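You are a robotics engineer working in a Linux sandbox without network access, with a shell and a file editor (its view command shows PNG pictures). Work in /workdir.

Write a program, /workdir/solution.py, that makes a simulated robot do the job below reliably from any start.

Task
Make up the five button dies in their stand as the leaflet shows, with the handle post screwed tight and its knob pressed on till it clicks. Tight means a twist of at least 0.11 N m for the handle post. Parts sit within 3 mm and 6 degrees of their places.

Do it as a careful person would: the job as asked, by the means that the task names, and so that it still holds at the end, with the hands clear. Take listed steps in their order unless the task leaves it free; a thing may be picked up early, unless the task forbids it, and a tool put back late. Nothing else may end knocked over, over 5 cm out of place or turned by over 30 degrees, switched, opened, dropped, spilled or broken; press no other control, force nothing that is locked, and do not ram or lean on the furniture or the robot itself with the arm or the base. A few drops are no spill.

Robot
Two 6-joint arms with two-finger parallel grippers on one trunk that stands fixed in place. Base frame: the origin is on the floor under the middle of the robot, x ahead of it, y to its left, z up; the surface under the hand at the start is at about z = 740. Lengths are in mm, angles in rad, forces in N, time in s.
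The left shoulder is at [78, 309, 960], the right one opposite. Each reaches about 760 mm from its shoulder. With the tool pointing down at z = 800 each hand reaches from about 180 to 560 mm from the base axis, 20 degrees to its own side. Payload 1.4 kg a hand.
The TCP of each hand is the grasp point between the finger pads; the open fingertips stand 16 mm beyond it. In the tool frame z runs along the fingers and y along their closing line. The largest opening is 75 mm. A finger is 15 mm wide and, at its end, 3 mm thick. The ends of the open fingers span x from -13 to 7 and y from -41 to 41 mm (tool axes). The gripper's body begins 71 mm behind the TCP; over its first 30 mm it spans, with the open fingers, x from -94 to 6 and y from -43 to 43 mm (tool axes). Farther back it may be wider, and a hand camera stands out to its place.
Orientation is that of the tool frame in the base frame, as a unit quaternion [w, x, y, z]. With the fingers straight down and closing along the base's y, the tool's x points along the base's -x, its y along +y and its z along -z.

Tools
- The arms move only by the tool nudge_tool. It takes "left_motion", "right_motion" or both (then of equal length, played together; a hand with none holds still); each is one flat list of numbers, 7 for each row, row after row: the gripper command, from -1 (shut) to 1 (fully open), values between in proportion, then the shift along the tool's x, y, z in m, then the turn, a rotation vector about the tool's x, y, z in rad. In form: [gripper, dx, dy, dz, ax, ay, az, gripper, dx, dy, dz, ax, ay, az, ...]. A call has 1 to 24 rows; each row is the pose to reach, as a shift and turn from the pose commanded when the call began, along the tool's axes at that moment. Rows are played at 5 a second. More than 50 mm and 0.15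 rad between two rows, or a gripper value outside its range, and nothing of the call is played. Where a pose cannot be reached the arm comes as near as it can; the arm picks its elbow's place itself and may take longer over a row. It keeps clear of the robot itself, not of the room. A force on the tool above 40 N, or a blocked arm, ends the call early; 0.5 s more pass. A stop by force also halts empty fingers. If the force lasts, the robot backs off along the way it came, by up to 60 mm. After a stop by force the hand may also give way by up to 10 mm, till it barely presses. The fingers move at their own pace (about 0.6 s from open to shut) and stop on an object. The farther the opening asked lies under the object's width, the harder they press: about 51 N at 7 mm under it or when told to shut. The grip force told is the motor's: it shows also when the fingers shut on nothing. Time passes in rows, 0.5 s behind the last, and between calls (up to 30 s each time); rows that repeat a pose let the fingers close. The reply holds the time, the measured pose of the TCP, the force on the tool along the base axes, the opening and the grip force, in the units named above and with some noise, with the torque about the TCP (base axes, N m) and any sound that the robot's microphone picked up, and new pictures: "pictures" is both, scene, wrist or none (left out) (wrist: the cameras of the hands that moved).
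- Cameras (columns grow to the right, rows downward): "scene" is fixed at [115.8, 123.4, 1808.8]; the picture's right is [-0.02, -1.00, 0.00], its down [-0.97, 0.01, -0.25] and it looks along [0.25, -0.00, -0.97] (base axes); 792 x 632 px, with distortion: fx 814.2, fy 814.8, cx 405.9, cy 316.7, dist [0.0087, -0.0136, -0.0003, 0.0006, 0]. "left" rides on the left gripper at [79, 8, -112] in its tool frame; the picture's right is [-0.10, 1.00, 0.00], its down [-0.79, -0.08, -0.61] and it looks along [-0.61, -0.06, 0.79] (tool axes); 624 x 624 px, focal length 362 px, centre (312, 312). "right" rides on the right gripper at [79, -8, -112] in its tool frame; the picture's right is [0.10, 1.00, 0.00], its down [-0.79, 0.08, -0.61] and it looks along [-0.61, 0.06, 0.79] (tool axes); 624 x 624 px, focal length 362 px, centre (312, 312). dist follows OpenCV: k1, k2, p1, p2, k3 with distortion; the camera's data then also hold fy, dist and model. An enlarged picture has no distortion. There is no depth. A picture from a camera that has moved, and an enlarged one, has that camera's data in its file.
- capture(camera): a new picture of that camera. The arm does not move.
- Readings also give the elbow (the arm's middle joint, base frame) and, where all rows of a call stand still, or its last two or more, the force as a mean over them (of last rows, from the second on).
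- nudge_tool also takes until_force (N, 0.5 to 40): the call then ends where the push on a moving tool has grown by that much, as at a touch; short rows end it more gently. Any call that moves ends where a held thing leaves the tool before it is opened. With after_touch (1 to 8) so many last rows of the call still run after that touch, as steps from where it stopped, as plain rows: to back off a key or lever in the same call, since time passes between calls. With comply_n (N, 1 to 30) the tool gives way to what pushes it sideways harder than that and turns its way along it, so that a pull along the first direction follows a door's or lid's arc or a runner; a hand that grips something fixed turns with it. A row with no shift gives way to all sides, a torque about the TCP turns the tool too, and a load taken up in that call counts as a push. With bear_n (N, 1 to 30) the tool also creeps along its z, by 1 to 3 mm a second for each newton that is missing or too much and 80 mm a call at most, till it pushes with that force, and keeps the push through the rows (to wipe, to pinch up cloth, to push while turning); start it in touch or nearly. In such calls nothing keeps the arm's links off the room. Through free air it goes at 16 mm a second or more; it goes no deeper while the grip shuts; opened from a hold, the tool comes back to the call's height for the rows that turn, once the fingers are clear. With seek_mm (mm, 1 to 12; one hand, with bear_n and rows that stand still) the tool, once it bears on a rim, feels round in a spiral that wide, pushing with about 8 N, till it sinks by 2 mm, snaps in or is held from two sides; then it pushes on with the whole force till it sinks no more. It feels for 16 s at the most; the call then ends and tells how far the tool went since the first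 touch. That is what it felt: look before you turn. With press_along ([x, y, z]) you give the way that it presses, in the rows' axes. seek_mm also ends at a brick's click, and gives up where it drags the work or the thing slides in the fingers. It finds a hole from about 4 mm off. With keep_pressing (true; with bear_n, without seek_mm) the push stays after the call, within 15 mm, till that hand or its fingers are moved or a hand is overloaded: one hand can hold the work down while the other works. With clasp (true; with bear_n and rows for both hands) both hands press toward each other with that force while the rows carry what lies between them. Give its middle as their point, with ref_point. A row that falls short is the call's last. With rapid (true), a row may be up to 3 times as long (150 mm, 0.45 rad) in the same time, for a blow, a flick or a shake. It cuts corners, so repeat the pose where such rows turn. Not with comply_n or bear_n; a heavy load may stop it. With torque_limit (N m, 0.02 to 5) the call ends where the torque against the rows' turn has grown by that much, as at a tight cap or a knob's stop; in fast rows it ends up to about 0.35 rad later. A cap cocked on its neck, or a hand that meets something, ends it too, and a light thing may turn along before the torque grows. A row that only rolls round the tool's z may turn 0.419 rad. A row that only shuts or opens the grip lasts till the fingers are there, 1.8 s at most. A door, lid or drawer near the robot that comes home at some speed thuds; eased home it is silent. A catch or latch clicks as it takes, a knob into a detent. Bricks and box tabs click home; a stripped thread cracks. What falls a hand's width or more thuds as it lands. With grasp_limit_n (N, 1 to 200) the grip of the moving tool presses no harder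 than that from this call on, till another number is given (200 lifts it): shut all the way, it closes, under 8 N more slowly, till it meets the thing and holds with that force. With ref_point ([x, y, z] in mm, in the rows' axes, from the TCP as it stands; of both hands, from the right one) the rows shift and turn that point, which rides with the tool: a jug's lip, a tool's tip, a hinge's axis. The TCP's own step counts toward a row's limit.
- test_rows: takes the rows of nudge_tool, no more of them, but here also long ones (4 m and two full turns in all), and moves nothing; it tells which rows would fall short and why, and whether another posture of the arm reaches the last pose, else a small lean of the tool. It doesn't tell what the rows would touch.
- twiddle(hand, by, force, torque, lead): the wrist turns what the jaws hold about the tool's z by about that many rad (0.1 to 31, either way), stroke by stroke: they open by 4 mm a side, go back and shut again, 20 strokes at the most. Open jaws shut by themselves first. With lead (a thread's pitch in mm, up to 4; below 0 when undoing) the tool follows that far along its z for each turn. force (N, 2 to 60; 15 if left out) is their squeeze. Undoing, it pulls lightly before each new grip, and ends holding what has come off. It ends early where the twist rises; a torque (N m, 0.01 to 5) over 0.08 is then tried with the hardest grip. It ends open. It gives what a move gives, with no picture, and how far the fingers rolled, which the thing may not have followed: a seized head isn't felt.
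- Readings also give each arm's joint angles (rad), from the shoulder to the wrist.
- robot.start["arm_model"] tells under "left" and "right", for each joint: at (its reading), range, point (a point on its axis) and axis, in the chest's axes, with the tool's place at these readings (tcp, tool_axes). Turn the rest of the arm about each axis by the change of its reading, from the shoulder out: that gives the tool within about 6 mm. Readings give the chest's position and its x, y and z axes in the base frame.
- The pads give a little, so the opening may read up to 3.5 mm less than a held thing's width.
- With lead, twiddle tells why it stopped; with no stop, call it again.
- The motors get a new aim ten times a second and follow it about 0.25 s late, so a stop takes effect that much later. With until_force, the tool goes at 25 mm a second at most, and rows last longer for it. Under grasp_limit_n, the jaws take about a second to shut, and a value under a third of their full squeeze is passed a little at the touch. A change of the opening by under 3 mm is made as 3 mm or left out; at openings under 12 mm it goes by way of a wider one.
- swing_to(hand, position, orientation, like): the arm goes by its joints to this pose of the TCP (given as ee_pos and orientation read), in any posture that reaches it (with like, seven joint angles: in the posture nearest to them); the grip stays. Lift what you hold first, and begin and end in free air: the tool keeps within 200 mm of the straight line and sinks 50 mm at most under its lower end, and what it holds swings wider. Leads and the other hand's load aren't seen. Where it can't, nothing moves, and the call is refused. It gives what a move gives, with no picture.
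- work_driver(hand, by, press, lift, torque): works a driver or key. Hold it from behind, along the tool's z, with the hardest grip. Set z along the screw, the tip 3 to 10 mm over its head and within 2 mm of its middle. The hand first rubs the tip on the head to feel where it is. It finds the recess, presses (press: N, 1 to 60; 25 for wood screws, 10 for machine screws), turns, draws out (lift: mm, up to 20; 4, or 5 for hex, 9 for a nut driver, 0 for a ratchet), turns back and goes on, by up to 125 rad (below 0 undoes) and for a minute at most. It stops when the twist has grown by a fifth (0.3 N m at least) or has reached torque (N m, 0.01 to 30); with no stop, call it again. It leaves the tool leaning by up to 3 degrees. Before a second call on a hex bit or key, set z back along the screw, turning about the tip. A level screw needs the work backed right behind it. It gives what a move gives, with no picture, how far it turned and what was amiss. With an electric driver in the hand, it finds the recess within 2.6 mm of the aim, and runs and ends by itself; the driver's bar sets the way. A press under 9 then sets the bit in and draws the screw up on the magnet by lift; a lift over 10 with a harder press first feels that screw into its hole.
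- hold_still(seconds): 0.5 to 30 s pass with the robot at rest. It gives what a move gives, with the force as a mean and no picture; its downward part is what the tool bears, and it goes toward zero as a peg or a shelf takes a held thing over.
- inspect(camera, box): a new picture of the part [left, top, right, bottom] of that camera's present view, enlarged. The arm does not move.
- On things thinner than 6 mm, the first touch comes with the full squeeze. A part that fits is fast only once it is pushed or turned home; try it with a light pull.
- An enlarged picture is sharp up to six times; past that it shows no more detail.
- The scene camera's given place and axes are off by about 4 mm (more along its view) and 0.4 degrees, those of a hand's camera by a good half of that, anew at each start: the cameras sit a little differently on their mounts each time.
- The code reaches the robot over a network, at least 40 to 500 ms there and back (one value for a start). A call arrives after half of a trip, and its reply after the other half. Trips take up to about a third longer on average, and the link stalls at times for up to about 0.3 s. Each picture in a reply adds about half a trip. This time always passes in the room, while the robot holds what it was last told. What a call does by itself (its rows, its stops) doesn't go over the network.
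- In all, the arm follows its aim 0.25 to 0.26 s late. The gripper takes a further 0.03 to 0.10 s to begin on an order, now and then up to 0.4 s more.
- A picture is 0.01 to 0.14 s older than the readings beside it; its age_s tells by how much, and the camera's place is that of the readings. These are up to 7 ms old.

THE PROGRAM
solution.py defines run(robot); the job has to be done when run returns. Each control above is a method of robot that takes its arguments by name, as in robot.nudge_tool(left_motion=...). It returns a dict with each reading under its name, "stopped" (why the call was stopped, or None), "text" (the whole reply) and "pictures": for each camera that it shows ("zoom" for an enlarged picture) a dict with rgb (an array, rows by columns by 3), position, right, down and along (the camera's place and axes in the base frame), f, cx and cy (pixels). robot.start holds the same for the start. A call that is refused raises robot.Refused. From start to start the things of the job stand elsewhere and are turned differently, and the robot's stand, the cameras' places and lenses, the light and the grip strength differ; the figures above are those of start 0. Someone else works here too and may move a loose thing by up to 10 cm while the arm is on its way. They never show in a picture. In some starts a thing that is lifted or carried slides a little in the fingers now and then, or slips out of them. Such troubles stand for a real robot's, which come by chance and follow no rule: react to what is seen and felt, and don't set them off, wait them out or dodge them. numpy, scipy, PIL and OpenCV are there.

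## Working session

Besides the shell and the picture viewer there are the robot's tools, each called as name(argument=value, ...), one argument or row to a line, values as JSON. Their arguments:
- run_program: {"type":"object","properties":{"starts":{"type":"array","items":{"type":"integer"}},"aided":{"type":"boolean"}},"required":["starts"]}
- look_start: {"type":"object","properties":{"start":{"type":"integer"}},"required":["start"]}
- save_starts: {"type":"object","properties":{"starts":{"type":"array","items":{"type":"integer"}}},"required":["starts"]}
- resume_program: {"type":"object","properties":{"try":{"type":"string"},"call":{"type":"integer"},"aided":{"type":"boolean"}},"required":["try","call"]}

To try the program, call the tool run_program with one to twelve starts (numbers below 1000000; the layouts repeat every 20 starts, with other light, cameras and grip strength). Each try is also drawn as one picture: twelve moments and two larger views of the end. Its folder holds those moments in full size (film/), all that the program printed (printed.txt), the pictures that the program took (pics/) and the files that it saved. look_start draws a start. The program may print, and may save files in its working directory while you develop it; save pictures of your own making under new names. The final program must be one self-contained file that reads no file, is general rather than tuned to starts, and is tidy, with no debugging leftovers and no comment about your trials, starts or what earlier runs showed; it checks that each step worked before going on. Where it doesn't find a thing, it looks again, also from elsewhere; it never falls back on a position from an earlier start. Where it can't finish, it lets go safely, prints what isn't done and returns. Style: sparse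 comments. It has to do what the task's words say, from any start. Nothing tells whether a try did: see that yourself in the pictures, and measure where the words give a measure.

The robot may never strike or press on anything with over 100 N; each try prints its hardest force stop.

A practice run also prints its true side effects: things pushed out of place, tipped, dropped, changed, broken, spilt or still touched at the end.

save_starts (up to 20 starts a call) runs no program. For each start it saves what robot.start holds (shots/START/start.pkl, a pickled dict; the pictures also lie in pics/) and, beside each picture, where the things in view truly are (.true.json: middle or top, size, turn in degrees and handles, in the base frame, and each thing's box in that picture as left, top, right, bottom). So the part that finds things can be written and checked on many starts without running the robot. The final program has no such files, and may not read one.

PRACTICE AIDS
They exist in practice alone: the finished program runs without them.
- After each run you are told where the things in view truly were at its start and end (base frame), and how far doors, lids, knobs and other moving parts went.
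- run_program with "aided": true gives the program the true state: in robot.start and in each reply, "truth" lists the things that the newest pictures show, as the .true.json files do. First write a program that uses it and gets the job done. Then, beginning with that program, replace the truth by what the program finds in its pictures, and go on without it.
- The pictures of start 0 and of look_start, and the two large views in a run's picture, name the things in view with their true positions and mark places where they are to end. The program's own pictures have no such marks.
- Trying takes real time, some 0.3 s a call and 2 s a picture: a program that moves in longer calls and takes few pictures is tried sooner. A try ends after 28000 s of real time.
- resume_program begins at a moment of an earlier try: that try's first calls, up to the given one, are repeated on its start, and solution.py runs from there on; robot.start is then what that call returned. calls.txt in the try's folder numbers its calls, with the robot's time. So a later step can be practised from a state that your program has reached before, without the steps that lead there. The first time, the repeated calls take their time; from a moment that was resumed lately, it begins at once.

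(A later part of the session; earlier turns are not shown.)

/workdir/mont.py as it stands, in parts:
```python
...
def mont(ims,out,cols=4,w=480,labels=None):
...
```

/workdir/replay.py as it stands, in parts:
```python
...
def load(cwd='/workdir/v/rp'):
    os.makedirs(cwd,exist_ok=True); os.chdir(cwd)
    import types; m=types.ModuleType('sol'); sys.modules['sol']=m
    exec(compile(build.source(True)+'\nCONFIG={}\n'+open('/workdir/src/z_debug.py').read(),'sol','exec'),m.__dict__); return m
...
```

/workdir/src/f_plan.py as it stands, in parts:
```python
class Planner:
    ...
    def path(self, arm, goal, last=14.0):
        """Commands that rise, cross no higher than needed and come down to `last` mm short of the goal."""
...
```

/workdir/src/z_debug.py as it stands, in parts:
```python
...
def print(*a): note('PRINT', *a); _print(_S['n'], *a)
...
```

```bash
cd /workdir && cat src/g_job.py src/z_debug.py
```

```text
class Job:
    def __init__(self, robot):
        self.robot, self.world = robot, World()
        self.stand, self.planner = self.world.stand, Planner(self.world)
        self.arms = [Arm(robot, self.world.belief, side) for side in ("left", "right")]
        self.scene, self.scene_tone = Body(self.world.belief), self.arms[0].tone
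        self.scene.put(Picture(robot.start["pictures"]["scene"]).pose, sigmas(3, 6, 0.3, 0.3))
        self.done = []

    def missing(self, things=None):
        return [thing for thing in things or self.world.things if not thing.known]

    def overview(self, data=None):
        picture = Picture(data or self.robot.capture(camera="scene")["pictures"]["scene"])
        self.scene_tone, picture.pose = picture.balance(self.scene_tone), self.scene.pose()
        picture.mask_platform()
        for arm in self.arms:
            arm.mask(picture)
        while found := self.world.search(picture, self.missing(self.world.furniture)):
            views = self.world.align(picture, self.scene, found, together=False)
            show("scene", picture, views)  # dbg

    def look(self, arm, wanted=(), picture=None):
        """Corrects the belief by a picture, and searches it for wanted things that are not in their places."""
        world, picture = self.world, picture or arm.picture()
        for part in world.parts:
            if part.parent is None:
                part.loosen(sigmas(0.1, 0, 0, 0))
        before = arm.tool()  # dbg
        things = [t for t, _ in world.poses() if t is not world.leaflet and (t.behind_fingers or t is arm.held)]
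        views = world.align(picture, arm.camera, things)
        for view in views:
            if view.share > 0.5 and view.scale > 0.9 and view.thing.parent is None and view.match() < world.SEEN:
                view.thing.known = False
                note("lost", view.thing.name, view.match())  # dbg
        found = world.search(picture, self.missing(wanted)) if wanted else []
        views = [v for v in views if v.thing.known] + world.align(picture, arm.camera, found, together=False)
        for thing in found:
            thing.loosen(sigmas(1.5, 0, 0, 0))
        show(arm.side, picture, views, arm.tool().minus(before), found)  # dbg
        return {view.thing: view.match() for view in views}

    def travel(self, arm, goal):
        for other in self.arms:
            if other is not arm:
                self.park(other)
        self.go(arm, goal)

    def go(self, arm, goal):
        rows, end = self.planner.path(arm, goal)
        if not (arm.play(rows) and arm.play(arm.line(arm.command, end, 1.6), until_force=25)):
            raise Mishap(f"the {arm.side} arm was stopped: {arm.stopped}")
        note("went", arm.side, len(rows), "lag", arm.command.minus(arm.reading)[:3], "off", arm.tool().minus(goal)[:3])  # dbg
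        if not arm.in_step or norm(arm.command.p - arm.reading.p) > 14:
            arm.command, arm.in_step = arm.reading.moved(arm.LAG), True

    def park(self, arm):
        turn = np.copysign(40 * DEG, arm.points[0, 1])
        goal = Pose(arm.points[0] * (1, 1, 0) + polar(290, turn, TABLE + 200), tool_axes(turn, 0))
        if norm(goal.p - arm.tool().p) > 40:
            self.go(arm, goal)

    def view(self, point, wanted, distance=165, turn=0.0):
        arm = min(self.arms, key=lambda a: a.radius(point))
        goal = self.planner.viewpoint(arm, point, distance, turn)
        if goal:
            arm.opening = 75
            self.travel(arm, goal)
            self.look(arm, wanted)

    def find(self, things):
        """Looks from one place after another until these things are known."""
        world = self.world
        sweep = [np.array([x, y, TABLE]) for y in (100, 260, 420, 580, -60, -220, -380) for x in (220, 380, 520)]
        for distance, turn in ((165, 0.0), (125, 0.8), (125, -0.8)):
            spots = [t.pose().p for t in self.missing(things) if t.placed]
            spots += [t.pose()([x, y, 0]) for t in world.trays if t.known for x in (-80, 80) for y in (-50, 50)]
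            for spot in spots + sweep:
                if not self.missing(things):
                    return
                self.view(spot, self.missing(), distance, turn)
        if self.missing(things):
            raise Unfinished("not found: " + ", ".join(t.name for t in self.missing(things)))

    def survey(self):
        world, pictures = self.world, self.robot.start["pictures"]
        self.overview(pictures["scene"])
        for arm in self.arms:
            picture = arm.picture(pictures[arm.side])
            picture.blocked[:] = 0
            views = world.align(picture, arm.camera, [arm.fingers], together=False)
            show("fingers", picture, views, arm.fingers.local().minus(Pose()))  # dbg
        if self.missing(world.furniture):
            for arm in self.arms:
                self.park(arm)
            self.overview()
        spots = [t.pose()([x, 0, 0]) for t in world.trays if t.known for x in (-55, 70)]
        for spot in sorted(spots + [self.stand.pose().p] * self.stand.known, key=lambda p: p[1]):
            self.view(spot, world.things)
        self.find([t for t in world.things if t is not world.leaflet])

    def seat(self, part, height=0.0):
        return Pose(self.stand.pose()(part.seat + height * UP))

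    def pick(self, arm, part, pitch):
        grasp = self.planner.grasp(part, pitch)
        arm.opening = min(part.width + 18, 75)
        for _ in range(4):
            costs = self.planner.costs(arm, part, part.pose(), grasp)
            if not np.isfinite(costs.min()):
                raise Mishap(f"no room to grasp the {part.name}")
            goal = part.pose() @ Pose(R=rot(self.planner.YAWS[costs.argmin()] * UP)) @ grasp
            rise = part.shape.height - part.hold + 14
            self.travel(arm, goal.raised(rise - 10).moved(10 * arm.slant(goal.p)))
            planned = part.pose()
            seen = self.look(arm, [part])
            if not part.known or seen.get(part, 0) < self.world.SEEN:
                part.known = False
                raise Mishap(f"the {part.name} is not where it was")
            goal = goal.moved(part.pose().p - planned.p)
            if norm((goal.p - arm.tool().p)[:2]) < 12:
                break
        else:
            raise Mishap(f"the hand did not get over the {part.name}")
        if not arm.ease(goal.raised(rise - 12), goal, step=2.5, until_force=20):
            arm.shift(rise * UP)
            raise Mishap(f"the fingers met something at the {part.name}")
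        note("at grasp off", arm.tool().minus(goal)[:3], "lag", arm.command.minus(arm.reading)[:3])  # dbg
        self.take_hold(arm, part)

    def in_hand(self, arm):
        """The tool's pose in the held part's frame, turned to heading 0."""
        grasp = arm.held.pose().inv() @ arm.tool()
        return Pose(R=rot(-heading(grasp.R) * UP)) @ grasp

    def aim(self, arm, place, yaw):
        return Pose(place.p, rot(yaw * UP)) @ self.in_hand(arm)

    def check_hold(self, arm):
        part = arm.held
        if arm.gap < part.width - 6:
            part.put(Pose(part.pose().p * (1, 1, 0) + TABLE * UP), sigmas(50, 1, 1, 0))
            arm.held, part.known, part.behind_fingers = None, False, True
            note("SLIP", part.name, part.pose().p, arm.tool().p); self.robot.capture(camera="scene")  # dbg
            arm.grip(min(part.width + 18, 75))
            raise Mishap(f"the {part.name} slipped out of the fingers")

    def bring(self, arm, place, height):
        """Carries the held part to `height` over a place and looks; returns the hand's heading."""
        part = arm.held
        for _ in range(4):
            planned = place()
            grasp = Pose(part.hold * UP, self.in_hand(arm).R) @ Pose(-self.planner.FINGERTIP)
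            costs = self.planner.costs(arm, part, planned, grasp)
            if not np.isfinite(costs.min()):
                raise Mishap(f"no room to put the {part.name}")
            yaw = self.planner.YAWS[costs.argmin()]
            try:
                self.travel(arm, self.aim(arm, planned.raised(height).moved(10 * arm.slant(planned.p)), yaw))
            finally:
                self.check_hold(arm)
            self.look(arm, [self.stand])
            note("in hand", (arm.tool().inv() @ part.pose())(part.hold * UP), (arm.tool().inv() @ part.pose()).R[:, 2])  # dbg
            if norm((place().p - part.pose().p)[:2]) < 12:
                return yaw
        raise Mishap(f"the {part.name} did not get over its place")

    def let_go(self, arm, part):
        part.attach(None)
        arm.grip(min(part.width + 12, 75))
        arm.held, part.behind_fingers = None, True
        arm.shift((part.shape.height - part.hold + 16) * UP)

    def lower(self, arm, depth):
        """Lowers the held part by about `depth` and on until it rests, then takes the push off again."""
        arm.shift(-(depth + 1) * UP, 2.0, until_force=25)
        for _ in range(4):
            before = arm.reading.p[2]
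            arm.shift(-3 * UP, 1.5, until_force=25)
            note("lower", before - arm.reading.p[2], arm.force, arm.command.minus(arm.reading)[:3])  # dbg
            if before - arm.reading.p[2] < 1:
                break
        arm.shift(2.5 * UP)

    def set_down(self, arm, spot):
        part = arm.held
        yaw = self.bring(arm, lambda: spot, 6)
        arm.ease(self.aim(arm, spot.raised(5), yaw), until_force=20)
        self.lower(arm, part.pose().p[2] - spot.p[2])
        note("set down", part.pose().p - spot.p, arm.force)  # dbg
        self.check_hold(arm)
        self.let_go(arm, part)
        part.put(Pose(part.pose().p * (1, 1, 0) + spot.p[2] * UP), sigmas(2.5, 0.15, 0.2, 0))

    def enter(self, arm):
        """Brings the held part's foot into what guides it."""
        part = arm.held

        def off():
            return part.pose().p - self.seat(part, part.depth).p

        for attempt in range(6):
            yaw = self.bring(arm, lambda: self.seat(part), part.depth + 2)
            arm.ease(self.aim(arm, self.seat(part, part.depth + 2), yaw))
            self.check_hold(arm)
            self.look(arm)
            note("above seen", off(), part.pose().tilt() / DEG)  # dbg
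            if norm(off()[:2]) > 2.0 + 0.5 * attempt:
                continue
            arm.shift(-(off()[2] + 7) * UP, 1.5, until_force=25)
            for _ in range(3):
                note("pushed", off(), arm.force)  # dbg
                self.check_hold(arm)
                if off()[2] < -3:
                    return
                self.look(arm)
                note("blocked", off())  # dbg
                across = off() * (1, 1, 0)
                arm.shift(-across - 2 * unit(across) - 1.5 * UP, 0.8)
        raise Mishap(f"the {part.name} does not go in")

    def seated(self, arm, part):
        part.put(Pose(part.seat), sigmas(0.5, 4, 2, 0), self.stand)
        seen = self.look(arm, [self.stand])
        pose = part.local()
        off = pose.p - part.seat
        note("seated?", part.name, off, pose.tilt() / DEG, seen.get(part))  # dbg
        if seen.get(part, 0) > 0.5 and norm(off[:2]) < 2 and -4 < off[2] < 3 and pose.tilt() < 5 * DEG:
            part.put(Pose(np.r_[pose.p[:2], part.seat[2]]), sigmas(0.25, 0.15, 0.4, 0), self.stand)
            return True
        return False

    def drop_in(self, arm):
        part = arm.held
        self.enter(arm)
        arm.shift((self.seat(part).p[2] - part.pose().p[2] - 3) * UP, 2.0, until_force=25)
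        note("home", part.pose().p - self.seat(part).p, arm.force)  # dbg
        self.let_go(arm, part)

    def press_on(self, arm):
        knob = arm.held
        arm.sounds.clear()
        self.enter(arm)
        start = arm.command
        while "snap" not in arm.sounds and arm.force[2] < 32 and start.p[2] - arm.command.p[2] < 80 and not arm.stopped:
            arm.shift(-5 * UP, 1.7)
            note("press", knob.pose().p - self.seat(knob).p, arm.force, arm.command.minus(arm.reading)[:3])  # dbg
        arm.shift((arm.reading.p[2] - arm.command.p[2] - 4) * UP)
        note("eased", knob.pose().p - self.seat(knob).p, arm.force, arm.command.minus(arm.reading)[:3])  # dbg
        self.let_go(arm, knob)
        if "snap" not in arm.sounds:
            raise Unfinished("the knob did not click")

    def take_hold(self, arm, part):
        """Shuts the fingers on a part that stands between them and sees how it sits."""
        arm.grip(0)
        note("gap", arm.gap, part.width)  # dbg
        if not -4.5 < arm.gap - part.width < 1.5:
            arm.grip(min(part.width + 18, 75))
            arm.shift((part.shape.height - part.hold + 14) * UP)
            raise Mishap(f"the fingers missed the {part.name}")
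        arm.held, part.behind_fingers = part, False
        if part.parent is None:
            part.loosen(sigmas(1.2, 0.2, 1.5, 0))
        self.look(arm)
        part.attach(arm)
        part.loosen(sigmas(0.15, 0.15, 0.4, 0.4))
        note("in hand", (arm.tool().inv() @ part.pose())(part.hold * UP), (arm.tool().inv() @ part.pose()).R[:, 2])  # dbg

    def swivel(self, arm, grasp, foot, yaw, press=0.0, step=0.13, **options):
        """Turns the hand to a heading about the upright axis through `foot`."""
        middle = arm.azimuth(foot.p)
        first, yaw = middle + wrap(np.array([heading(arm.tool().R), yaw]) - middle)
        yaws = np.linspace(first, yaw, int(abs(yaw - first) / step) + 2)[1:]
        goals = [Pose(foot.p, rot(a * UP)) @ grasp for a in yaws]
        rows = [arm.command]
        for goal, q in zip(goals, arm.solve(goals)[0]):
            rows += arm.line(rows[-1], arm.reading_for(goal, q).moved(arm.LAG - press * UP), 30, 0.145)
        return arm.play(rows[1:], **options)

    def tight(self, arm, post):
        """Twists in small steps; True once the wrist bears well over the twist asked for."""
        grasp, foot, yaw = self.in_hand(arm), post.pose(), heading(arm.tool().R)
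        for i in range(1, 15):
            self.swivel(arm, grasp, foot, yaw - 0.03 * i, 2.0)
            arm.play([arm.command] * 3)
            note("twist", arm.torque, arm.command.minus(arm.reading)[5] * 100)  # dbg
            if arm.torque[2] > TWIST + 0.16:
                return True
        return False

    def screw(self, arm, pitch):
        post, stand = arm.held, self.stand
        self.enter(arm)
        arm.shift(-5 * UP, 1.5)
        grasp, turned = self.planner.grasp(post, pitch), 0.0

        def foot():
            return self.seat(post, stand.pose().inv()(post.pose().p)[2] - post.seat[2])

        while turned < 60:
            first, last = self.planner.stroke(arm, post, foot(), grasp)
            if not arm.held:
                for _ in range(2):
                    self.swivel(arm, grasp, foot(), first)
                    self.look(arm)
                    if norm((arm.tool() @ grasp.inv()).p - foot().p) < 4:
                        break
                self.take_hold(arm, post)
            stopped = not self.swivel(arm, self.in_hand(arm), foot(), last, 3.0, torque_limit=0.22)
            turned += max(first - last, 0.7)
            post.attach(stand)
            post.loosen(sigmas(0.5, 1.5, 1, 0))
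            stand.loosen(sigmas(1.5, 0, 0, 2))
            self.look(arm)
            note("stroke", turned, first, last, stopped, post.local().p - post.seat, post.local().tilt() / DEG, arm.torque)  # dbg
            tight = stopped and post.local().p[2] - post.seat[2] < 1.5 and self.tight(arm, post)
            arm.grip(post.width + 20)
            arm.held, post.behind_fingers = None, True
            if tight:
                costs = self.planner.costs(arm, post, foot(), grasp)
                self.swivel(arm, grasp, foot(), self.planner.YAWS[costs.argmin()])
                return self.let_go(arm, post)
        raise Unfinished("the post does not come tight")

    def fit(self, part):
        for _ in range(8):
            arm = None
            try:
                self.find([self.stand, part])
                arm, pitch, spot = self.planner.route(self.arms, part, self.seat(part))
                self.pick(arm, part, pitch)
                if spot:
                    self.set_down(arm, spot)
                    continue
                if part.kind == "post":
                    self.screw(arm, pitch)
                elif part.kind == "knob":
                    self.press_on(arm)
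                else:
                    self.drop_in(arm)
                if self.seated(arm, part):
                    return
                raise Unfinished("not seated")
            except Mishap as mishap:
                print(mishap)
                if arm and arm.held:
                    raise Unfinished("still held")
        raise Unfinished(f"the {part.name} could not be fitted")

    def work(self):
        if not self.stand.placed:
            self.survey()
        for part in self.world.parts:
            if part not in self.done:
                checkpoint(self, part.name)  # dbg
                if CONFIG.get("on"): go_on(self, part); continue  # dbg
                self.fit(part)
                self.done.append(part)
        for arm in self.arms:
            self.park(arm)


def run(robot):
    job = Job(robot)
    try:
        job.work()
    except Unfinished as reason:
        print("Not finished:", reason)
import pickle as _pk, time as _tm, traceback as _tb, io as _io, os as _os, sys as _sys
np.set_printoptions(suppress=True, linewidth=220, precision=2)
_S = dict(n=0, log=[], out=None, t0=_tm.time(), t=0.0, truth={})
def note(*a):
    s = '%4d ' % _S['n'] + ' '.join('%.2f' % x if isinstance(x, float) else str(x) for x in a)
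    if _S['out'] is None: _S['out'] = open('notes.txt', 'w')
    _S['out'].write(s + '\n'); _S['out'].flush()
_print = print
def print(*a): note('PRINT', *a); _print(_S['n'], *a)
def _short(t): return t.kind[0] + str(list(DIES).index(t.colour)) if getattr(t, 'colour', '') else t.name
def show(tag, picture, views, d=None, found=()):
    note('look', tag, ' '.join('%s%s:%.0f' % ('+' if v.thing in found else '', _short(v.thing), 100 * v.match()) + ('/%.1f' % v.share if v.share < .6 else '') for v in views), *(() if d is None else (d[:3].round(1), (d[3:] / DEG).round(1))))
    im = cv2.resize(picture.rgb[:, :, ::-1].astype(np.uint8), None, fx=2, fy=2, interpolation=cv2.INTER_CUBIC)
    for v in views:
        for u in v.uv: cv2.circle(im, tuple(np.rint((u * 2 + .5) * 16).astype(int)), 20, (255, 0, 255) if v.thing.behind_fingers else (255, 255, 0), -1, cv2.LINE_AA, 4)
    cv2.imwrite('o%04d_%s.jpg' % (_S['n'], tag), im, [cv2.IMWRITE_JPEG_QUALITY, 85])
    _S['log'].append(('look', _S['n'], tag, (picture.pose.p, picture.pose.R), [(v.thing.name, v.pose.p, v.pose.R, v.match(), v.share) for v in views]))
class _P(_pk.Pickler):
    def persistent_id(self, o):
        if isinstance(o, _Robot): return 'robot'
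        if isinstance(o, type) and globals().get(o.__name__) is o and o.__module__ == Job.__module__: return o.__name__
class _U(_pk.Unpickler):
    def persistent_load(self, k): return _S['robot'] if k == 'robot' else globals()[k]
def checkpoint(job, tag):
    note('=====', tag, 'sim %.0f real %.0f cpu %.0f' % (_S['t'], _tm.time() - _S['t0'], _tm.process_time()))
    job.world.last = None
    with open('cp%04d.pkl' % _S['n'], 'wb') as f: _P(f).dump(job)
    _dump()
def _dump(): _pk.dump(_S['log'], open('log.pkl', 'wb'))
class _Robot:
    def __init__(self, r): self.r, self.start, self.Refused = r, r.start, r.Refused
    def __getattr__(self, k):
        f = getattr(self.r, k)
        def call(**a):
            try: r = f(**a)
            except self.Refused as e: note('REFUSED', k, e); raise
            finally: _S['n'] += 1
            _S['t'] = r.get('time_s', _S['t'])
            c = {x: y for x, y in r.items() if x != 'pictures'}; c['pictures'] = {x: {u: w for u, w in y.items() if u != 'rgb'} for x, y in (r.get('pictures') or {}).items()}
            _S['log'].append(('call', _S['n'], k, a, c))
            extra = [l for l in r['text'].splitlines() if not l.startswith(('left_', 'right_', 'time_s', 'chest', 'left joints', 'right joints'))]
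            if extra and k != 'capture': note('   text', k, ' | '.join(extra)[:400])
            return r
        return call
def go_on(job, part):
    job.done.append(part)
    if any(t.colour == part.colour for t in _S.setdefault('bad', [])): return
    try: job.fit(part)
    except Unfinished as e:
        print('FAILED', part.name, e); _S['bad'].append(part); job.robot.capture(camera='scene')
        if any(a.held for a in job.arms) or len(_S['bad']) > 1: raise
_run = run
def run(robot):
    _S['robot'] = r = _Robot(robot)
    _pk.dump(dict(robot.start), open('start.pkl', 'wb'))
    try:
        if 'cp' in CONFIG:
            job = _U(open('/workdir/runs/' + CONFIG['cp'], 'rb')).load(); _S['n'] = int(CONFIG['cp'][-8:-4])
            w = job.world
            for t, f in zip(w.things, [make_stand(Belief()), make_leaflet(Belief()), make_tray(Belief()), make_tray(Belief())] + make_parts(Belief())):
                for k, v in f.__dict__.items():
                    if k in ('shapes', 'shape', 'width', 'middle', 'radius', 'swatches', 'slack', 'seat', 'depth', 'hold', 'turns') or not hasattr(t, k): setattr(t, k, v)
            globals()['Job'].__new__ = staticmethod(lambda c, *a: job); Job.__init__ = lambda *a: None
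        if 'exp' in CONFIG: exec(open('/workdir/' + CONFIG['exp']).read(), globals()); experiment(Job(r))
        else: _run(r)
    except Exception:
        note(_tb.format_exc()); _print(_tb.format_exc()[-600:])
    note('END sim %.0f real %.0f cpu %.0f rss %d' % (_S['t'], _tm.time() - _S['t0'], _tm.process_time(), __import__('resource').getrusage(0).ru_maxrss / 1024)); _dump()
```

```bash
cd /workdir && cat t5.py ed.py build.py lg.py replay.py mont.py; nproc; free -g; df -h /workdir | tail -1; du -sh runs
```

```text
"""dry run of routes and paths with a perfect fake robot"""
import replay,pickle,sys,numpy as np,time
from scipy.spatial.transform import Rotation
m=replay.load('/tmp/t5'); Pose,rot,UP=m.Pose,m.rot,m.UP
O=pickle.load(open('/workdir/m3.pkl','rb'))
class R:
    Refused=KeyError; t=0
    def nudge_tool(s,**a):
        arm=[x for x in job.arms if x.side+'_motion' in a][0]; rows=np.reshape(a[arm.side+'_motion'],(-1,7)); s.t+=.2*len(rows)+.9
        P=[arm.command@Pose(r[1:4]*1000,rot(r[4:])) for r in rows]; q,room=arm.solve(P)
        d=[b.minus(a) for a,b in zip([arm.command]+P,P)]
        if max(np.linalg.norm(x[:3]) for x in d)>50 or max(np.linalg.norm(x[3:]) for x in d)>.15: print('   ROW TOO LONG',cur)
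        if room.min()<0.0: print('   REACH',cur,arm.side,room.min().round(2),P[room.argmin()].p.round(),q[room.argmin()].round(2))
        e=P[-1].moved(-arm.LAG); x,y,z,w=Rotation.from_matrix(e.R).as_quat(); Q=np.zeros(7); Q[arm.JOINTS]=q[-1]
        gap=max(arm.opening,cur_part.width-1 if cur_part else 0); k=arm.side
        return {k+'_orientation':[w,x,y,z],k+'_ee_pos':e.p,k+'_finger_gap':gap,'stopped':None,k+'_wrist_force':[0,0,0],k+'_torque':[0,0,0],k+'_joint angles':Q,'text':''}
def layout(i):
    global job,r
    r=R(); r.start=pickle.load(open(f'/workdir/shots/{i}/start.pkl','rb')); job=m.Job(r); w=job.world; m.show=lambda *a:0; job.overview(r.start['pictures']['scene'])
    T={k:Pose(*v) for k,v in O[i].items()}; d=T['p1'].p-T['s0'].p; F=Pose(T['p1'].p,rot([0,0,np.arctan2(d[1],d[0])])); T['post']=Pose(F([92,0,0])); T['knob']=Pose(F([-92,-74,0])); T.setdefault('p4',Pose(F([92,-74,0])))
    d=T['a0'].p-T['s1'].p
    w.trays[0].put(Pose(F.p-4*UP,F.R),np.zeros(6)); w.trays[1].put(Pose(T['s3'].p-4*UP,rot([0,0,np.arctan2(d[1],d[0])])),np.zeros(6)); w.stand.put(T['stand'],np.zeros(6))
    for p in w.parts: p.put(T[m._short(p)],np.zeros(6))
    job.look=lambda arm,wanted=(),picture=None:{t:1 for t in w.things}
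    return job
if __name__=='__main__':
  for i in eval(sys.argv[1]):
    cur,cur_part='',None; job=layout(i); w=job.world; out=[]; t0=time.time()
    def note(*a):
        if a[0]=='route': out.append('%s:%s%d%s(%.0f)'%(m._short(cur_part),a[2][0],a[4],'*' if a[5] is not None else '',a[3]))
    m.note=note; m.print=lambda *a:print('   ',cur,*a)
    def screw(arm,pitch):
        job.enter(arm); f,l=job.planner.stroke(arm,arm.held,job.seat(arm.held),job.planner.grasp(arm.held,pitch)); out.append('stroke %.1f'%(f-l)); arm.shift(-7*UP); job.let_go(arm,arm.held)
    job.screw=screw; job.press_on=job.drop_in
    job.lower=lambda arm,depth:arm.shift(-depth*UP)
    for t in w.trays:
        for x in (-55,70):
            if not job.planner.viewpoint(min(job.arms,key=lambda a:a.radius(t.pose()([x,0,0]))),t.pose()([x,0,0]),165,0): print('no view',t.pose()([x,0,0]))
    for p in w.parts:
        cur,cur_part=p.name,p
        try: job.fit(p)
        except m.Unfinished as e: print('   XXXX',cur,e); [setattr(a,'held',None) for a in job.arms]; p.put(Pose(p.seat),np.zeros(6),w.stand)
    print(i,w.stand.pose().p[:2].round(),'sim %.0f cpu %.0f'%(r.t,time.time()-t0),' '.join(o for o in out if not o.endswith(('(1)','(2)','(3)'))),flush=True)
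def sub(p,*pairs):
    p='/workdir/src/'+p; s=open(p).read()
    for a,b in zip(pairs[::2],pairs[1::2]):
        assert s.count(a)==1,(p,a,s.count(a)); s=s.replace(a,b)
    open(p,'w').write(s)
def method(p,name,text):
    """replace the method or function `name` (first match) by text"""
    import re
    p='/workdir/src/'+p; s=open(p).read()
    m=re.search(r'^( *)def %s\(.*?(?=^\n+(?:\1| {0,3})(?:def |class |@)|\Z)'%name,s,re.S|re.M)
    assert m,name
    open(p,'w').write(s[:m.start()]+text.strip('\n')+'\n'+s[m.end():] if text else s[:m.start()-1]+s[m.end():])
import glob,re,sys
def source(debug=True,upto='y'):
    s=''.join(open(f).read() for f in sorted(glob.glob('/workdir/src/[a-%s]_*.py'%upto)))
    if not debug: s=''.join(l for l in s.splitlines(True) if not l.rstrip().endswith('# dbg'))
    return s
if __name__=='__main__':
    final='final' in sys.argv
    s=source(not final)
    if not final: s+='\nCONFIG=%r\n'%dict(a.split('=') for a in sys.argv[1:])+open('/workdir/src/z_debug.py').read()
    open('/workdir/solution.py','w').write(s); compile(s,'solution.py','exec'); print(len(s.splitlines()),'lines')
import pickle,sys,numpy as np
np.set_printoptions(suppress=True,linewidth=250,precision=2)
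run=sys.argv[1]; a,b=(int(sys.argv[2]),int(sys.argv[3])) if len(sys.argv)>2 else (0,9999)
import glob
run=glob.glob('/workdir/runs/%03d_*'%int(run))[0]
for l in pickle.load(open(run+'/log.pkl','rb')):
    if l[0]=='call' and a<=l[1]<=b:
        _,n,k,args,r=l
        side='left' if ('left_motion' in args or args.get('hand')=='left') else 'right'
        if k=='hold_still': side=sys.argv[4] if len(sys.argv)>4 else 'left'
        rows=np.reshape(args.get(side+'_motion',np.zeros(7)),(-1,7))
        o={x:y for x,y in args.items() if 'motion' not in x}
        if side+'_ee_pos' in r:
            print(n,k[:5],side[0],'t%.1f'%r['time_s'],len(rows),'g%.2f'%rows[-1,0],rows[-1,1:4]*1000,rows[-1,4:],o,'->',np.array(r[side+'_ee_pos']),'F',np.array(r[side+'_wrist_force']),'T',np.array(r[side+'_torque']),r[side+'_finger_gap'],r[side+'_gripper_force'],r['stopped'] or '')
        else: print(n,k,o)
"""replay(run, n): job state just before the look of call n, by replaying logged replies from the nearest checkpoint"""
import os; os.environ['OPENBLAS_NUM_THREADS']='1'
import glob,pickle,sys,numpy as np,build
from PIL import Image
def load(cwd='/workdir/v/rp'):
    os.makedirs(cwd,exist_ok=True); os.chdir(cwd)
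    import types; m=types.ModuleType('sol'); sys.modules['sol']=m
    exec(compile(build.source(True)+'\nCONFIG={}\n'+open('/workdir/src/z_debug.py').read(),'sol','exec'),m.__dict__); return m
class Stop(BaseException): pass
class Fake:
    class Refused(Exception): pass
    def __init__(s,run,n,stop):
        s.dir=run; s.n=n; s.stop=stop
        s.calls={l[1]:l for l in pickle.load(open(run+'/log.pkl','rb')) if l[0]=='call'}
        s.start=None
        files=sorted(glob.glob(run+'/pics/*.png'),key=lambda f:int(os.path.basename(f).split('_')[0]))
        ns=[n for n in sorted(s.calls) if s.calls[n][4]['pictures']]
        s.files=dict(zip(ns[::-1],files[::-1]))
        if os.path.exists(run+'/start.pkl'): s.start=pickle.load(open(run+'/start.pkl','rb'))
    def __getattr__(s,k):
        def f(**a):
            s.n+=1
            if s.n>s.stop or s.n not in s.calls: raise Stop
            l=s.calls[s.n]; r=dict(l[4]); r['pictures']={}
            if bool(a.get('pictures'))!=bool(l[3].get('pictures')) or k!=l[2]: print('DIVERGED at',s.n,k,l[2])
            for c,d in l[4]['pictures'].items():
                r['pictures'][c]=dict(d,rgb=np.array(Image.open(s.files[s.n]).convert('RGB')))
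            return r
        return f
def replay(m,run,n,hook=None):
    run=glob.glob('/workdir/runs/%03d_*'%run)[0]
    cps=[int(f[-8:-4]) for f in glob.glob(run+'/cp*.pkl')]; k=max([c for c in cps if c<n],default=0)
    r=m._Robot(Fake(run,k,n)); m._S['robot']=r; m._S['n']=k
    job=m._U(open(run+'/cp%04d.pkl'%k,'rb')).load() if k else m.Job(r)
    pic=m.Arm.picture; out={}
    def picture(arm,data=None):
        p=pic(arm,data)
        if m._S['n']==n and hook is None: out.update(arm=arm,picture=p); raise Stop
        return p
    m.Arm.picture=picture
    try: job.work()
    except Stop: pass
    m.Arm.picture=pic
    return job,out.get('arm'),out.get('picture')
import cv2,sys,numpy as np,os
def mont(ims,out,cols=4,w=480,labels=None):
    T=[]
    for i,im in enumerate(ims):
        lab=labels[i] if labels else ''
        if isinstance(im,str): lab=lab or os.path.basename(im); im=cv2.imread(im)
        s=w/max(im.shape[:2]); im=cv2.resize(im,None,fx=s,fy=s,interpolation=cv2.INTER_AREA if s<1 else cv2.INTER_CUBIC)
        c=np.zeros((w,w,3),np.uint8); c[:im.shape[0],:im.shape[1]]=im[:w,:w]
        cv2.putText(c,str(lab),(4,16),0,.55,(0,0,0),3);cv2.putText(c,str(lab),(4,16),0,.55,(0,255,255),1); T.append(c)
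    while len(T)%cols: T.append(np.zeros((w,w,3),np.uint8))
    cv2.imwrite(out,np.vstack([np.hstack(T[i:i+cols]) for i in range(0,len(T),cols)]))
if __name__=='__main__': mont(sys.argv[4:],sys.argv[1],int(sys.argv[2]),int(sys.argv[3]))
2
               total        used        free      shared  buff/cache   available
Mem:               3           0           3           0           0           3
Swap:              0           0           0
/dev/vda        252G  2.8G   79G   4% /
1.3G	runs
```

```bash
cd /workdir && ls runs | tail -14; ls runs/018_start9 | head -30; ls runs/018_start9/film; cat e2.py
```

```text
015_start0
016_start0
017_start0
018_start1
018_start10
018_start2
018_start3
018_start4
018_start5
018_start6
018_start7
018_start8
018_start9
019_start9
calls.txt
film
film.png
log.pkl
notes.txt
o0000_fingers.jpg
o0000_scene.jpg
o0006_scene.jpg
o0009_left.jpg
o0012_left.jpg
o0015_left.jpg
o0018_left.jpg
o0021_left.jpg
o0025_left.jpg
o0028_left.jpg
o0032_right.jpg
o0035_left.jpg
o0038_right.jpg
o0041_left.jpg
o0044_right.jpg
o0048_left.jpg
o0051_left.jpg
o0055_right.jpg
o0058_left.jpg
o0061_right.jpg
o0064_left.jpg
o0067_right.jpg
o0071_left.jpg
o0074_left.jpg
o0078_right.jpg
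00_0s.png
01_20s.png
02_52s.png
03_80s.png
04_101s.png
05_134s.png
06_165s.png
07_212s.png
08_257s.png
09_309s.png
10_386s.png
11_450s.png
def experiment(job):
    arm=job.arms[1]; R=job.robot; knob=job.world.parts[-1]
    job.park(arm)
    def test(poses,gap=52):
        back=arm.command.inv(); rows=[[gap/37.5-1,*s.p/1000,*rotvec(s.R)] for s in (back@p for p in poses)]
        try: t=R.r.test_rows(right_motion=np.ravel(rows).tolist())['text']
        except R.Refused as e: t='REF '+str(e)
        return ' | '.join(l for l in t.splitlines() if not l.startswith(('left_', 'right_', 'time_s', 'chest', 'left joints', 'right joints')))[:230]
    for z in (760,780,800,830,860,890):
        for yaw in (0,90):
            A=tool_axes(yaw*DEG,0); note('wall',z,yaw,test([Pose([330,-60,z],A)]+[Pose([x,-60,z],A) for x in range(300,80,-10)]))
    place=Pose([187,-238,744])
    for pitch in (-40,-30,-20,-10,0,10,20,30):
        g=job.planner.grasp(knob,pitch*DEG)
        for yaw in range(-75,150,15):
            T=place@Pose(R=rot(yaw*DEG*UP))@g
            q,room=arm.solve([T,T.raised(60)])
            if room.min()>0:
                pts=T(arm.cloud(52)[0]); d=outside(pts[:,0]-166,pts[:,2]-862).min()
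                note('knob',pitch,yaw,room.round(2),'d %.0f'%d,test([T.moved(np.array([70,0,80.])),T.moved(np.array([30,0,50.])),T.raised(30),T]))
```

View /workdir/runs/018_start9/film.png

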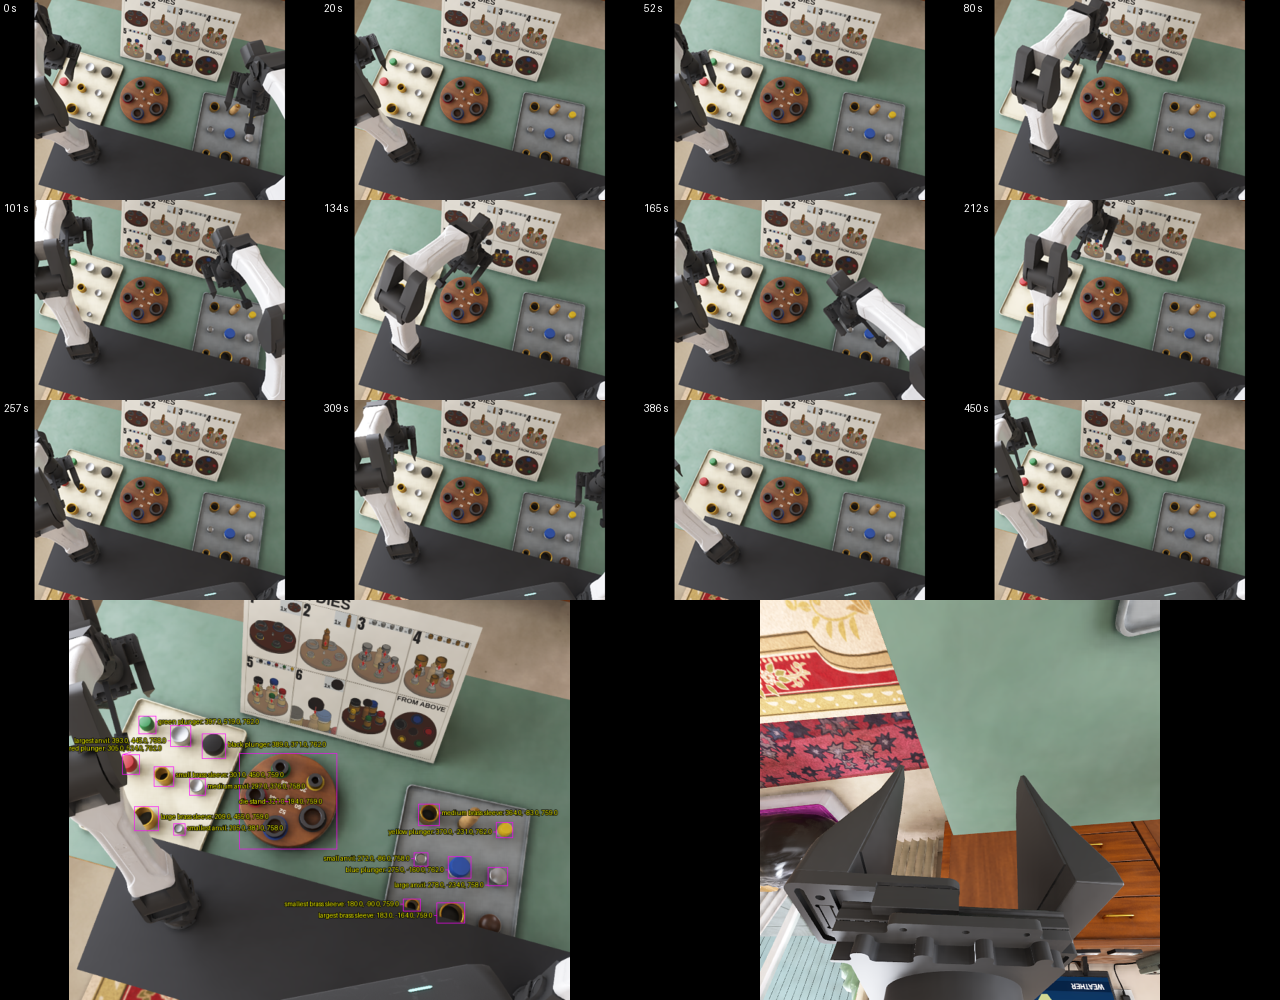

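```bash
cd /workdir && cat > /tmp/q.py <<'E'
import pickle,glob,numpy as np
np.set_printoptions(suppress=True,precision=2,linewidth=200)
out=[]
for run in glob.glob('runs/018_*'):
    for l in pickle.load(open(run+'/log.pkl','rb')):
        if l[0]=='look' and l[2] in('left','right'):
            p,R=l[3]
            best=0
            for y in range(-300,400,20):
                q=(np.array([166,y,840])-p)@R
                if q[2]>30 and abs(q[0]/q[2])<.75 and abs(q[1]/q[2])<.75: best+=1
            if best and p[0]>200: out.append((best,run,l[1],l[2],p))
for o in sorted(out,key=lambda o:-o[0])[:10]: print(o)
E
python3 /tmp/q.py; head -14 runs/019_start9/notes.txt | cut -c1-260
```

```text
(25, 'runs/018_start1', 299, 'right', array([ 223.4 , -341.94,  899.1 ]))
(22, 'runs/018_start5', 329, 'left', array([251.94, 264.5 , 930.14]))
(21, 'runs/018_start5', 322, 'left', array([256.14, 266.9 , 928.47]))
(21, 'runs/018_start5', 324, 'left', array([253.12, 264.7 , 917.89]))
(20, 'runs/018_start1', 248, 'left', array([369.89,  85.52, 943.83]))
(20, 'runs/018_start1', 255, 'left', array([370.29,  84.92, 943.91]))
(19, 'runs/018_start2', 65, 'left', array([218.86,  90.5 , 976.63]))
(19, 'runs/018_start4', 146, 'right', array([407.3 ,  65.14, 912.23]))
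(19, 'runs/018_start4', 148, 'right', array([404.43,  60.78, 907.83]))
(19, 'runs/018_start4', 151, 'right', array([396.61,  63.8 , 916.84]))
   3 went right 26 lag [ 0.33 -1.53 -1.9 ] off [-0.33  1.53 -0.6 ]
   3 wall 760 0 right hand would fall short: row 16, 17, 18, 19, 20, 21, 22, 23 (row 16: the arm would meet the robot's body; short by 12.0 mm and 0.0 rad; no clear posture reaches the last pose from here)
   3 wall 760 90 right hand would fall short: row 10, 11, 12, 13, 14, 15, 16, 17, 18, 19, 20, 21, 22, 23 (row 10: the arm would meet the robot's body; short by 8.0 mm and 0.0 rad; no clear posture reaches the last pose from here)
   3 wall 780 0 right hand would fall short: row 16, 17, 18, 19, 20, 21, 22, 23 (row 16: the arm would meet the robot's body; short by 12.0 mm and 0.0 rad; no clear posture reaches the last pose from here)
   3 wall 780 90 right hand would fall short: row 10, 11, 12, 13, 14, 15, 16, 17, 18, 19, 20, 21, 22, 23 (row 10: the arm would meet the robot's body; short by 8.0 mm and 0.0 rad; no clear posture reaches the last pose from here)
   3 wall 800 0 right hand would fall short: row 16, 17, 18, 19, 20, 21, 22, 23 (row 16: the arm would meet the robot's body; short by 12.0 mm and 0.0 rad; no clear posture reaches the last pose from here)
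   3 wall 800 90 right hand would fall short: row 10, 11, 12, 13, 14, 15, 16, 17, 18, 19, 20, 21, 22, 23 (row 10: the arm would meet the robot's body; short by 8.0 mm and 0.0 rad; no clear posture reaches the last pose from here)
   3 wall 830 0 right hand would fall short: row 16, 17, 18, 19, 20, 21, 22, 23 (row 16: the arm would meet the robot's body; short by 11.0 mm and 0.0 rad; no clear posture reaches the last pose from here)
   3 wall 830 90 right hand would fall short: row 11, 12, 13, 14, 15, 16, 17, 18, 19, 20, 21, 22, 23 (row 11: the arm would meet the robot's body; short by 6.0 mm and 0.0 rad; no clear posture reaches the last pose from here)
   3 wall 860 0 right hand would fall short: row 16, 17, 18, 19, 20, 21, 22, 23 (row 16: the arm would meet the robot's body; short by 11.0 mm and 0.0 rad; no clear posture reaches the last pose from here)
   3 wall 860 90 right hand would fall short: row 12, 13, 14, 15, 16, 17, 18, 19, 20, 21, 22, 23 (row 12: the arm would meet the robot's body; short by 6.0 mm and 0.0 rad; no clear posture reaches the last pose from here)
   3 wall 890 0 every row is in reach
   3 wall 890 90 every row is in reach
   3 knob -40 -75 [0.49 0.48] d -17 right hand would fall short: row 3, 4 (row 3: the arm would meet the robot's body; short by 34.0 mm and 0.0 rad; no clear posture reaches the last pose from here)
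```

```bash
cd /workdir && grep -E "knob (0|-10|-20) " runs/019_start9/notes.txt | cut -c1-170; python3 mont.py v/a.png 2 640 runs/018_start1/o0299_right.jpg runs/018_start4/o0146_right.jpg
```

```text
   3 knob -20 -75 [0.27 0.35] d -23 right hand would fall short: row 3, 4 (row 3: the arm would meet the robot's body; short by 35.0 mm and 0.0 rad; no clear posture reac
   3 knob -20 -60 [0.38 0.45] d -14 right hand would fall short: row 3, 4 (row 3: the arm would meet the robot's body; short by 26.0 mm and 0.0 rad; no clear posture reac
   3 knob -20 -45 [0.47 0.53] d -3 right hand would fall short: row 3, 4 (row 3: the arm would meet the robot's body; short by 11.0 mm and 0.0 rad; no clear posture reach
   3 knob -20 -30 [0.55 0.57] d 3 every row is in reach
   3 knob -20 -15 [0.57 0.57] d 9 every row is in reach
   3 knob -20 0 [0.57 0.57] d 16 every row is in reach
   3 knob -20 15 [0.57 0.57] d 9 every row is in reach
   3 knob -20 30 [0.57 0.57] d 3 every row is in reach
   3 knob -20 45 [0.57 0.57] d -3 right hand would fall short: row 3, 4 (row 3: the arm would meet the robot's body; short by 10.0 mm and 0.0 rad; no clear posture reache
   3 knob -20 60 [0.57 0.57] d -14 right hand would fall short: row 3, 4 (row 3: the arm would meet the robot's body; short by 26.0 mm and 0.0 rad; no clear posture reach
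   3 knob -20 75 [0.57 0.57] d -23 right hand would fall short: row 3, 4 (row 3: the arm would meet the robot's body; short by 35.0 mm and 0.0 rad; no clear posture reach
   3 knob -20 90 [0.51 0.57] d -30 right hand would fall short: row 2, 3, 4 (row 2: the arm would meet the robot's body; short by 16.0 mm and 0.0 rad; no clear posture re
   3 knob -20 105 [0.43 0.49] d -58 right hand would fall short: row 2, 3, 4 (row 2: the arm would meet the robot's body; short by 40.0 mm and 0.0 rad; no clear posture r
   3 knob -20 120 [0.32 0.39] d -67 right hand would fall short: row 2, 3, 4 (row 2: the arm would meet the robot's body; short by 45.0 mm and 0.0 rad; no clear posture r
   3 knob -20 135 [0.21 0.29] d -68 right hand would fall short: row 2, 3, 4 (row 2: the arm would meet the robot's body; short by 45.0 mm and 0.0 rad; no clear posture r
   3 knob -10 -75 [0.21 0.31] d -27 right hand would fall short: row 3, 4 (row 3: the arm would meet the robot's body; short by 37.0 mm and 0.0 rad; no clear posture reac
   3 knob -10 -60 [0.28 0.38] d -20 right hand would fall short: row 3, 4 (row 3: the arm would meet the robot's body; short by 31.0 mm and 0.0 rad; no clear posture reac
   3 knob -10 -45 [0.36 0.45] d -11 right hand would fall short: row 3, 4 (row 3: the arm would meet the robot's body; short by 20.0 mm and 0.0 rad; no clear posture reac
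   3 knob -10 -30 [0.42 0.5 ] d 0 right hand would fall short: row 3, 4 (row 3: the arm would meet the robot's body; short by 5.0 mm and 0.0 rad; no clear posture reaches
   3 knob -10 -15 [0.46 0.54] d 8 every row is in reach
   3 knob -10 0 [0.5  0.57] d 14 every row is in reach
   3 knob -10 15 [0.52 0.57] d 8 every row is in reach
   3 knob -10 30 [0.52 0.57] d 0 right hand would fall short: row 4 (row 4: the arm would meet the robot's body; short by 28.0 mm and 0.0 rad; no clear posture reaches th
   3 knob -10 45 [0.51 0.57] d -11 right hand would fall short: row 3, 4 (row 3: the arm would meet the robot's body; short by 20.0 mm and 0.0 rad; no clear posture reach
   3 knob -10 60 [0.48 0.56] d -20 right hand would fall short: row 3, 4 (row 3: the arm would meet the robot's body; short by 31.0 mm and 0.0 rad; no clear posture reach
   3 knob -10 75 [0.44 0.52] d -27 right hand would fall short: row 3, 4 (row 3: the arm would meet the robot's body; short by 37.0 mm and 0.0 rad; no clear posture reach
   3 knob -10 90 [0.39 0.47] d -30 right hand would fall short: row 2, 3, 4 (row 2: the arm would meet the robot's body; short by 11.0 mm and 0.0 rad; no clear posture re
   3 knob -10 105 [0.32 0.41] d -48 right hand would fall short: row 2, 3, 4 (row 2: the arm would meet the robot's body; short by 22.0 mm and 0.0 rad; no clear posture r
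   3 knob -10 120 [0.24 0.35] d -55 right hand would fall short: row 2, 3, 4 (row 2: the arm would meet the robot's body; short by 29.0 mm and 0.0 rad; no clear posture r
   3 knob -10 135 [0.16 0.28] d -57 right hand would fall short: row 2, 3, 4 (row 2: the arm would meet the robot's body; short by 31.0 mm and 0.0 rad; no clear posture r
   3 knob 0 -75 [0.18 0.31] d -30 right hand would fall short: row 2, 3, 4 (row 2: the arm would meet the robot's body; short by 3.0 mm and 0.0 rad; no clear posture reac
   3 knob 0 -60 [0.22 0.34] d -27 right hand would fall short: row 3, 4 (row 3: the arm would meet the robot's body; short by 35.0 mm and 0.0 rad; no clear posture reache
   3 knob 0 -45 [0.26 0.37] d -21 right hand would fall short: row 3, 4 (row 3: the arm would meet the robot's body; short by 28.0 mm and 0.0 rad; no clear posture reache
   3 knob 0 -30 [0.29 0.4 ] d -12 right hand would fall short: row 3, 4 (row 3: the arm would meet the robot's body; short by 15.0 mm and 0.0 rad; no clear posture reache
   3 knob 0 -15 [0.32 0.43] d -0 right hand would fall short: row 4 (row 4: the arm would meet the robot's body; short by 9.0 mm and 0.0 rad; no clear posture reaches the
   3 knob 0 0 [0.34 0.45] d 0 right hand would fall short: row 3, 4 (row 3: the arm would meet the robot's body; short by 14.0 mm and 0.0 rad; no clear posture reaches th
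   3 knob 0 15 [0.35 0.46] d -0 right hand would fall short: row 3, 4 (row 3: the arm would meet the robot's body; short by 32.0 mm and 0.0 rad; no clear posture reaches 
   3 knob 0 30 [0.35 0.46] d -12 right hand would fall short: row 3, 4 (row 3: the arm would meet the robot's body; short by 22.0 mm and 0.0 rad; no clear posture reaches
   3 knob 0 45 [0.35 0.45] d -21 right hand would fall short: row 3, 4 (row 3: the arm would meet the robot's body; short by 27.0 mm and 0.0 rad; no clear posture reaches
   3 knob 0 60 [0.33 0.44] d -27 right hand would fall short: row 3, 4 (row 3: the arm would meet the robot's body; short by 35.0 mm and 0.0 rad; no clear posture reaches
   3 knob 0 75 [0.31 0.42] d -30 right hand would fall short: row 2, 3, 4 (row 2: the arm would meet the robot's body; short by 5.0 mm and 0.0 rad; no clear posture reach
   3 knob 0 90 [0.27 0.39] d -30 right hand would fall short: row 2, 3, 4 (row 2: the arm would meet the robot's body; short by 6.0 mm and 0.0 rad; no clear posture reach
   3 knob 0 105 [0.24 0.36] d -40 right hand would fall short: row 2, 3, 4 (row 2: the arm would meet the robot's body; short by 14.0 mm and 0.0 rad; no clear posture rea
   3 knob 0 120 [0.2  0.32] d -45 right hand would fall short: row 2, 3, 4 (row 2: the arm would meet the robot's body; short by 20.0 mm and 0.0 rad; no clear posture rea
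   3 knob 0 135 [0.15 0.29] d -48 right hand would fall short: row 2, 3, 4 (row 2: the arm would meet the robot's body; short by 20.0 mm and 0.0 rad; no clear posture rea
```

View /workdir/v/a.png

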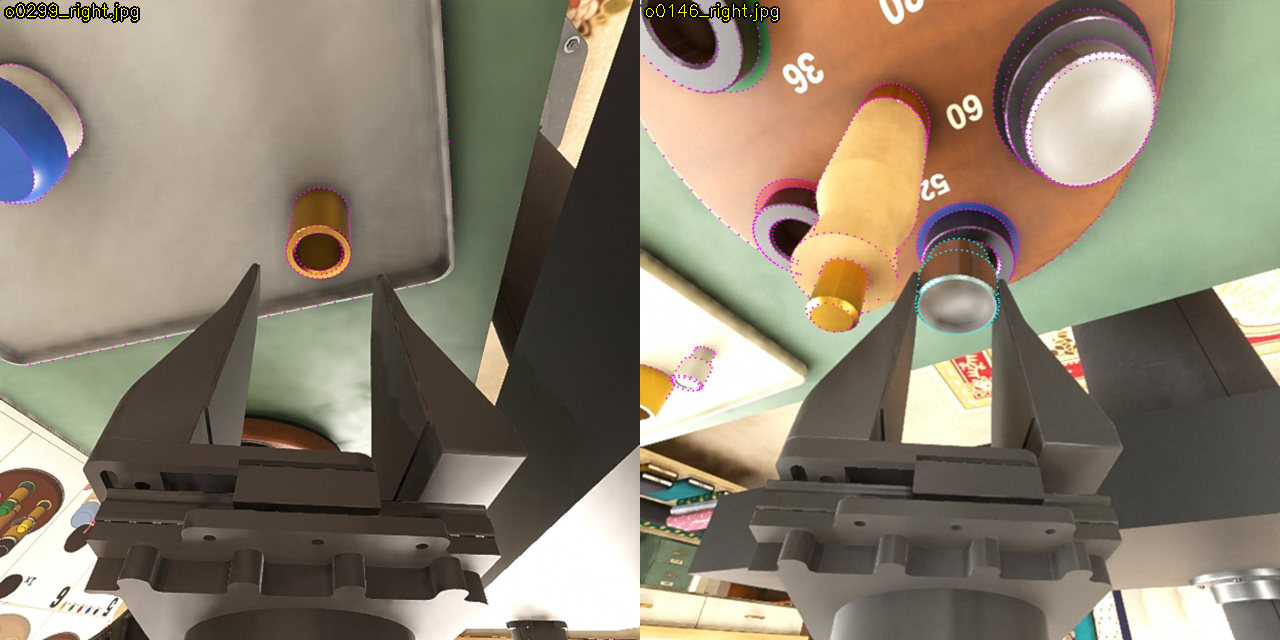

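```bash
cd /workdir && cat > /tmp/q.py <<'E'
import pickle,glob,numpy as np,cv2,sys
sys.path.insert(0,'/workdir'); from mont import mont
ims=[]
for run,n,side in (('runs/018_start1',299,'right'),('runs/018_start4',146,'right')):
    l=[l for l in pickle.load(open(run+'/log.pkl','rb')) if l[0]=='look' and l[1]==n][0]; p,R=l[3]
    im=cv2.imread('%s/o%04d_%s.jpg'%(run,n,side)); im=(255*(im/255.)**.6).astype(np.uint8)
    for z in (740,760,780,800,820,840,862):
        for y in range(-500,500,3):
            q=(np.array([166,y,z])-p)@R
            if q[2]>20: cv2.circle(im,tuple(int(x) for x in (q[:2]/q[2]*362+312)*2),2,(0,0,255) if z in(740,800,862) else (0,255,0),-1)
    ims.append(im)
mont(ims,'v/a.png',2,700)
E
python3 /tmp/q.py
```

```text
(no output)
```

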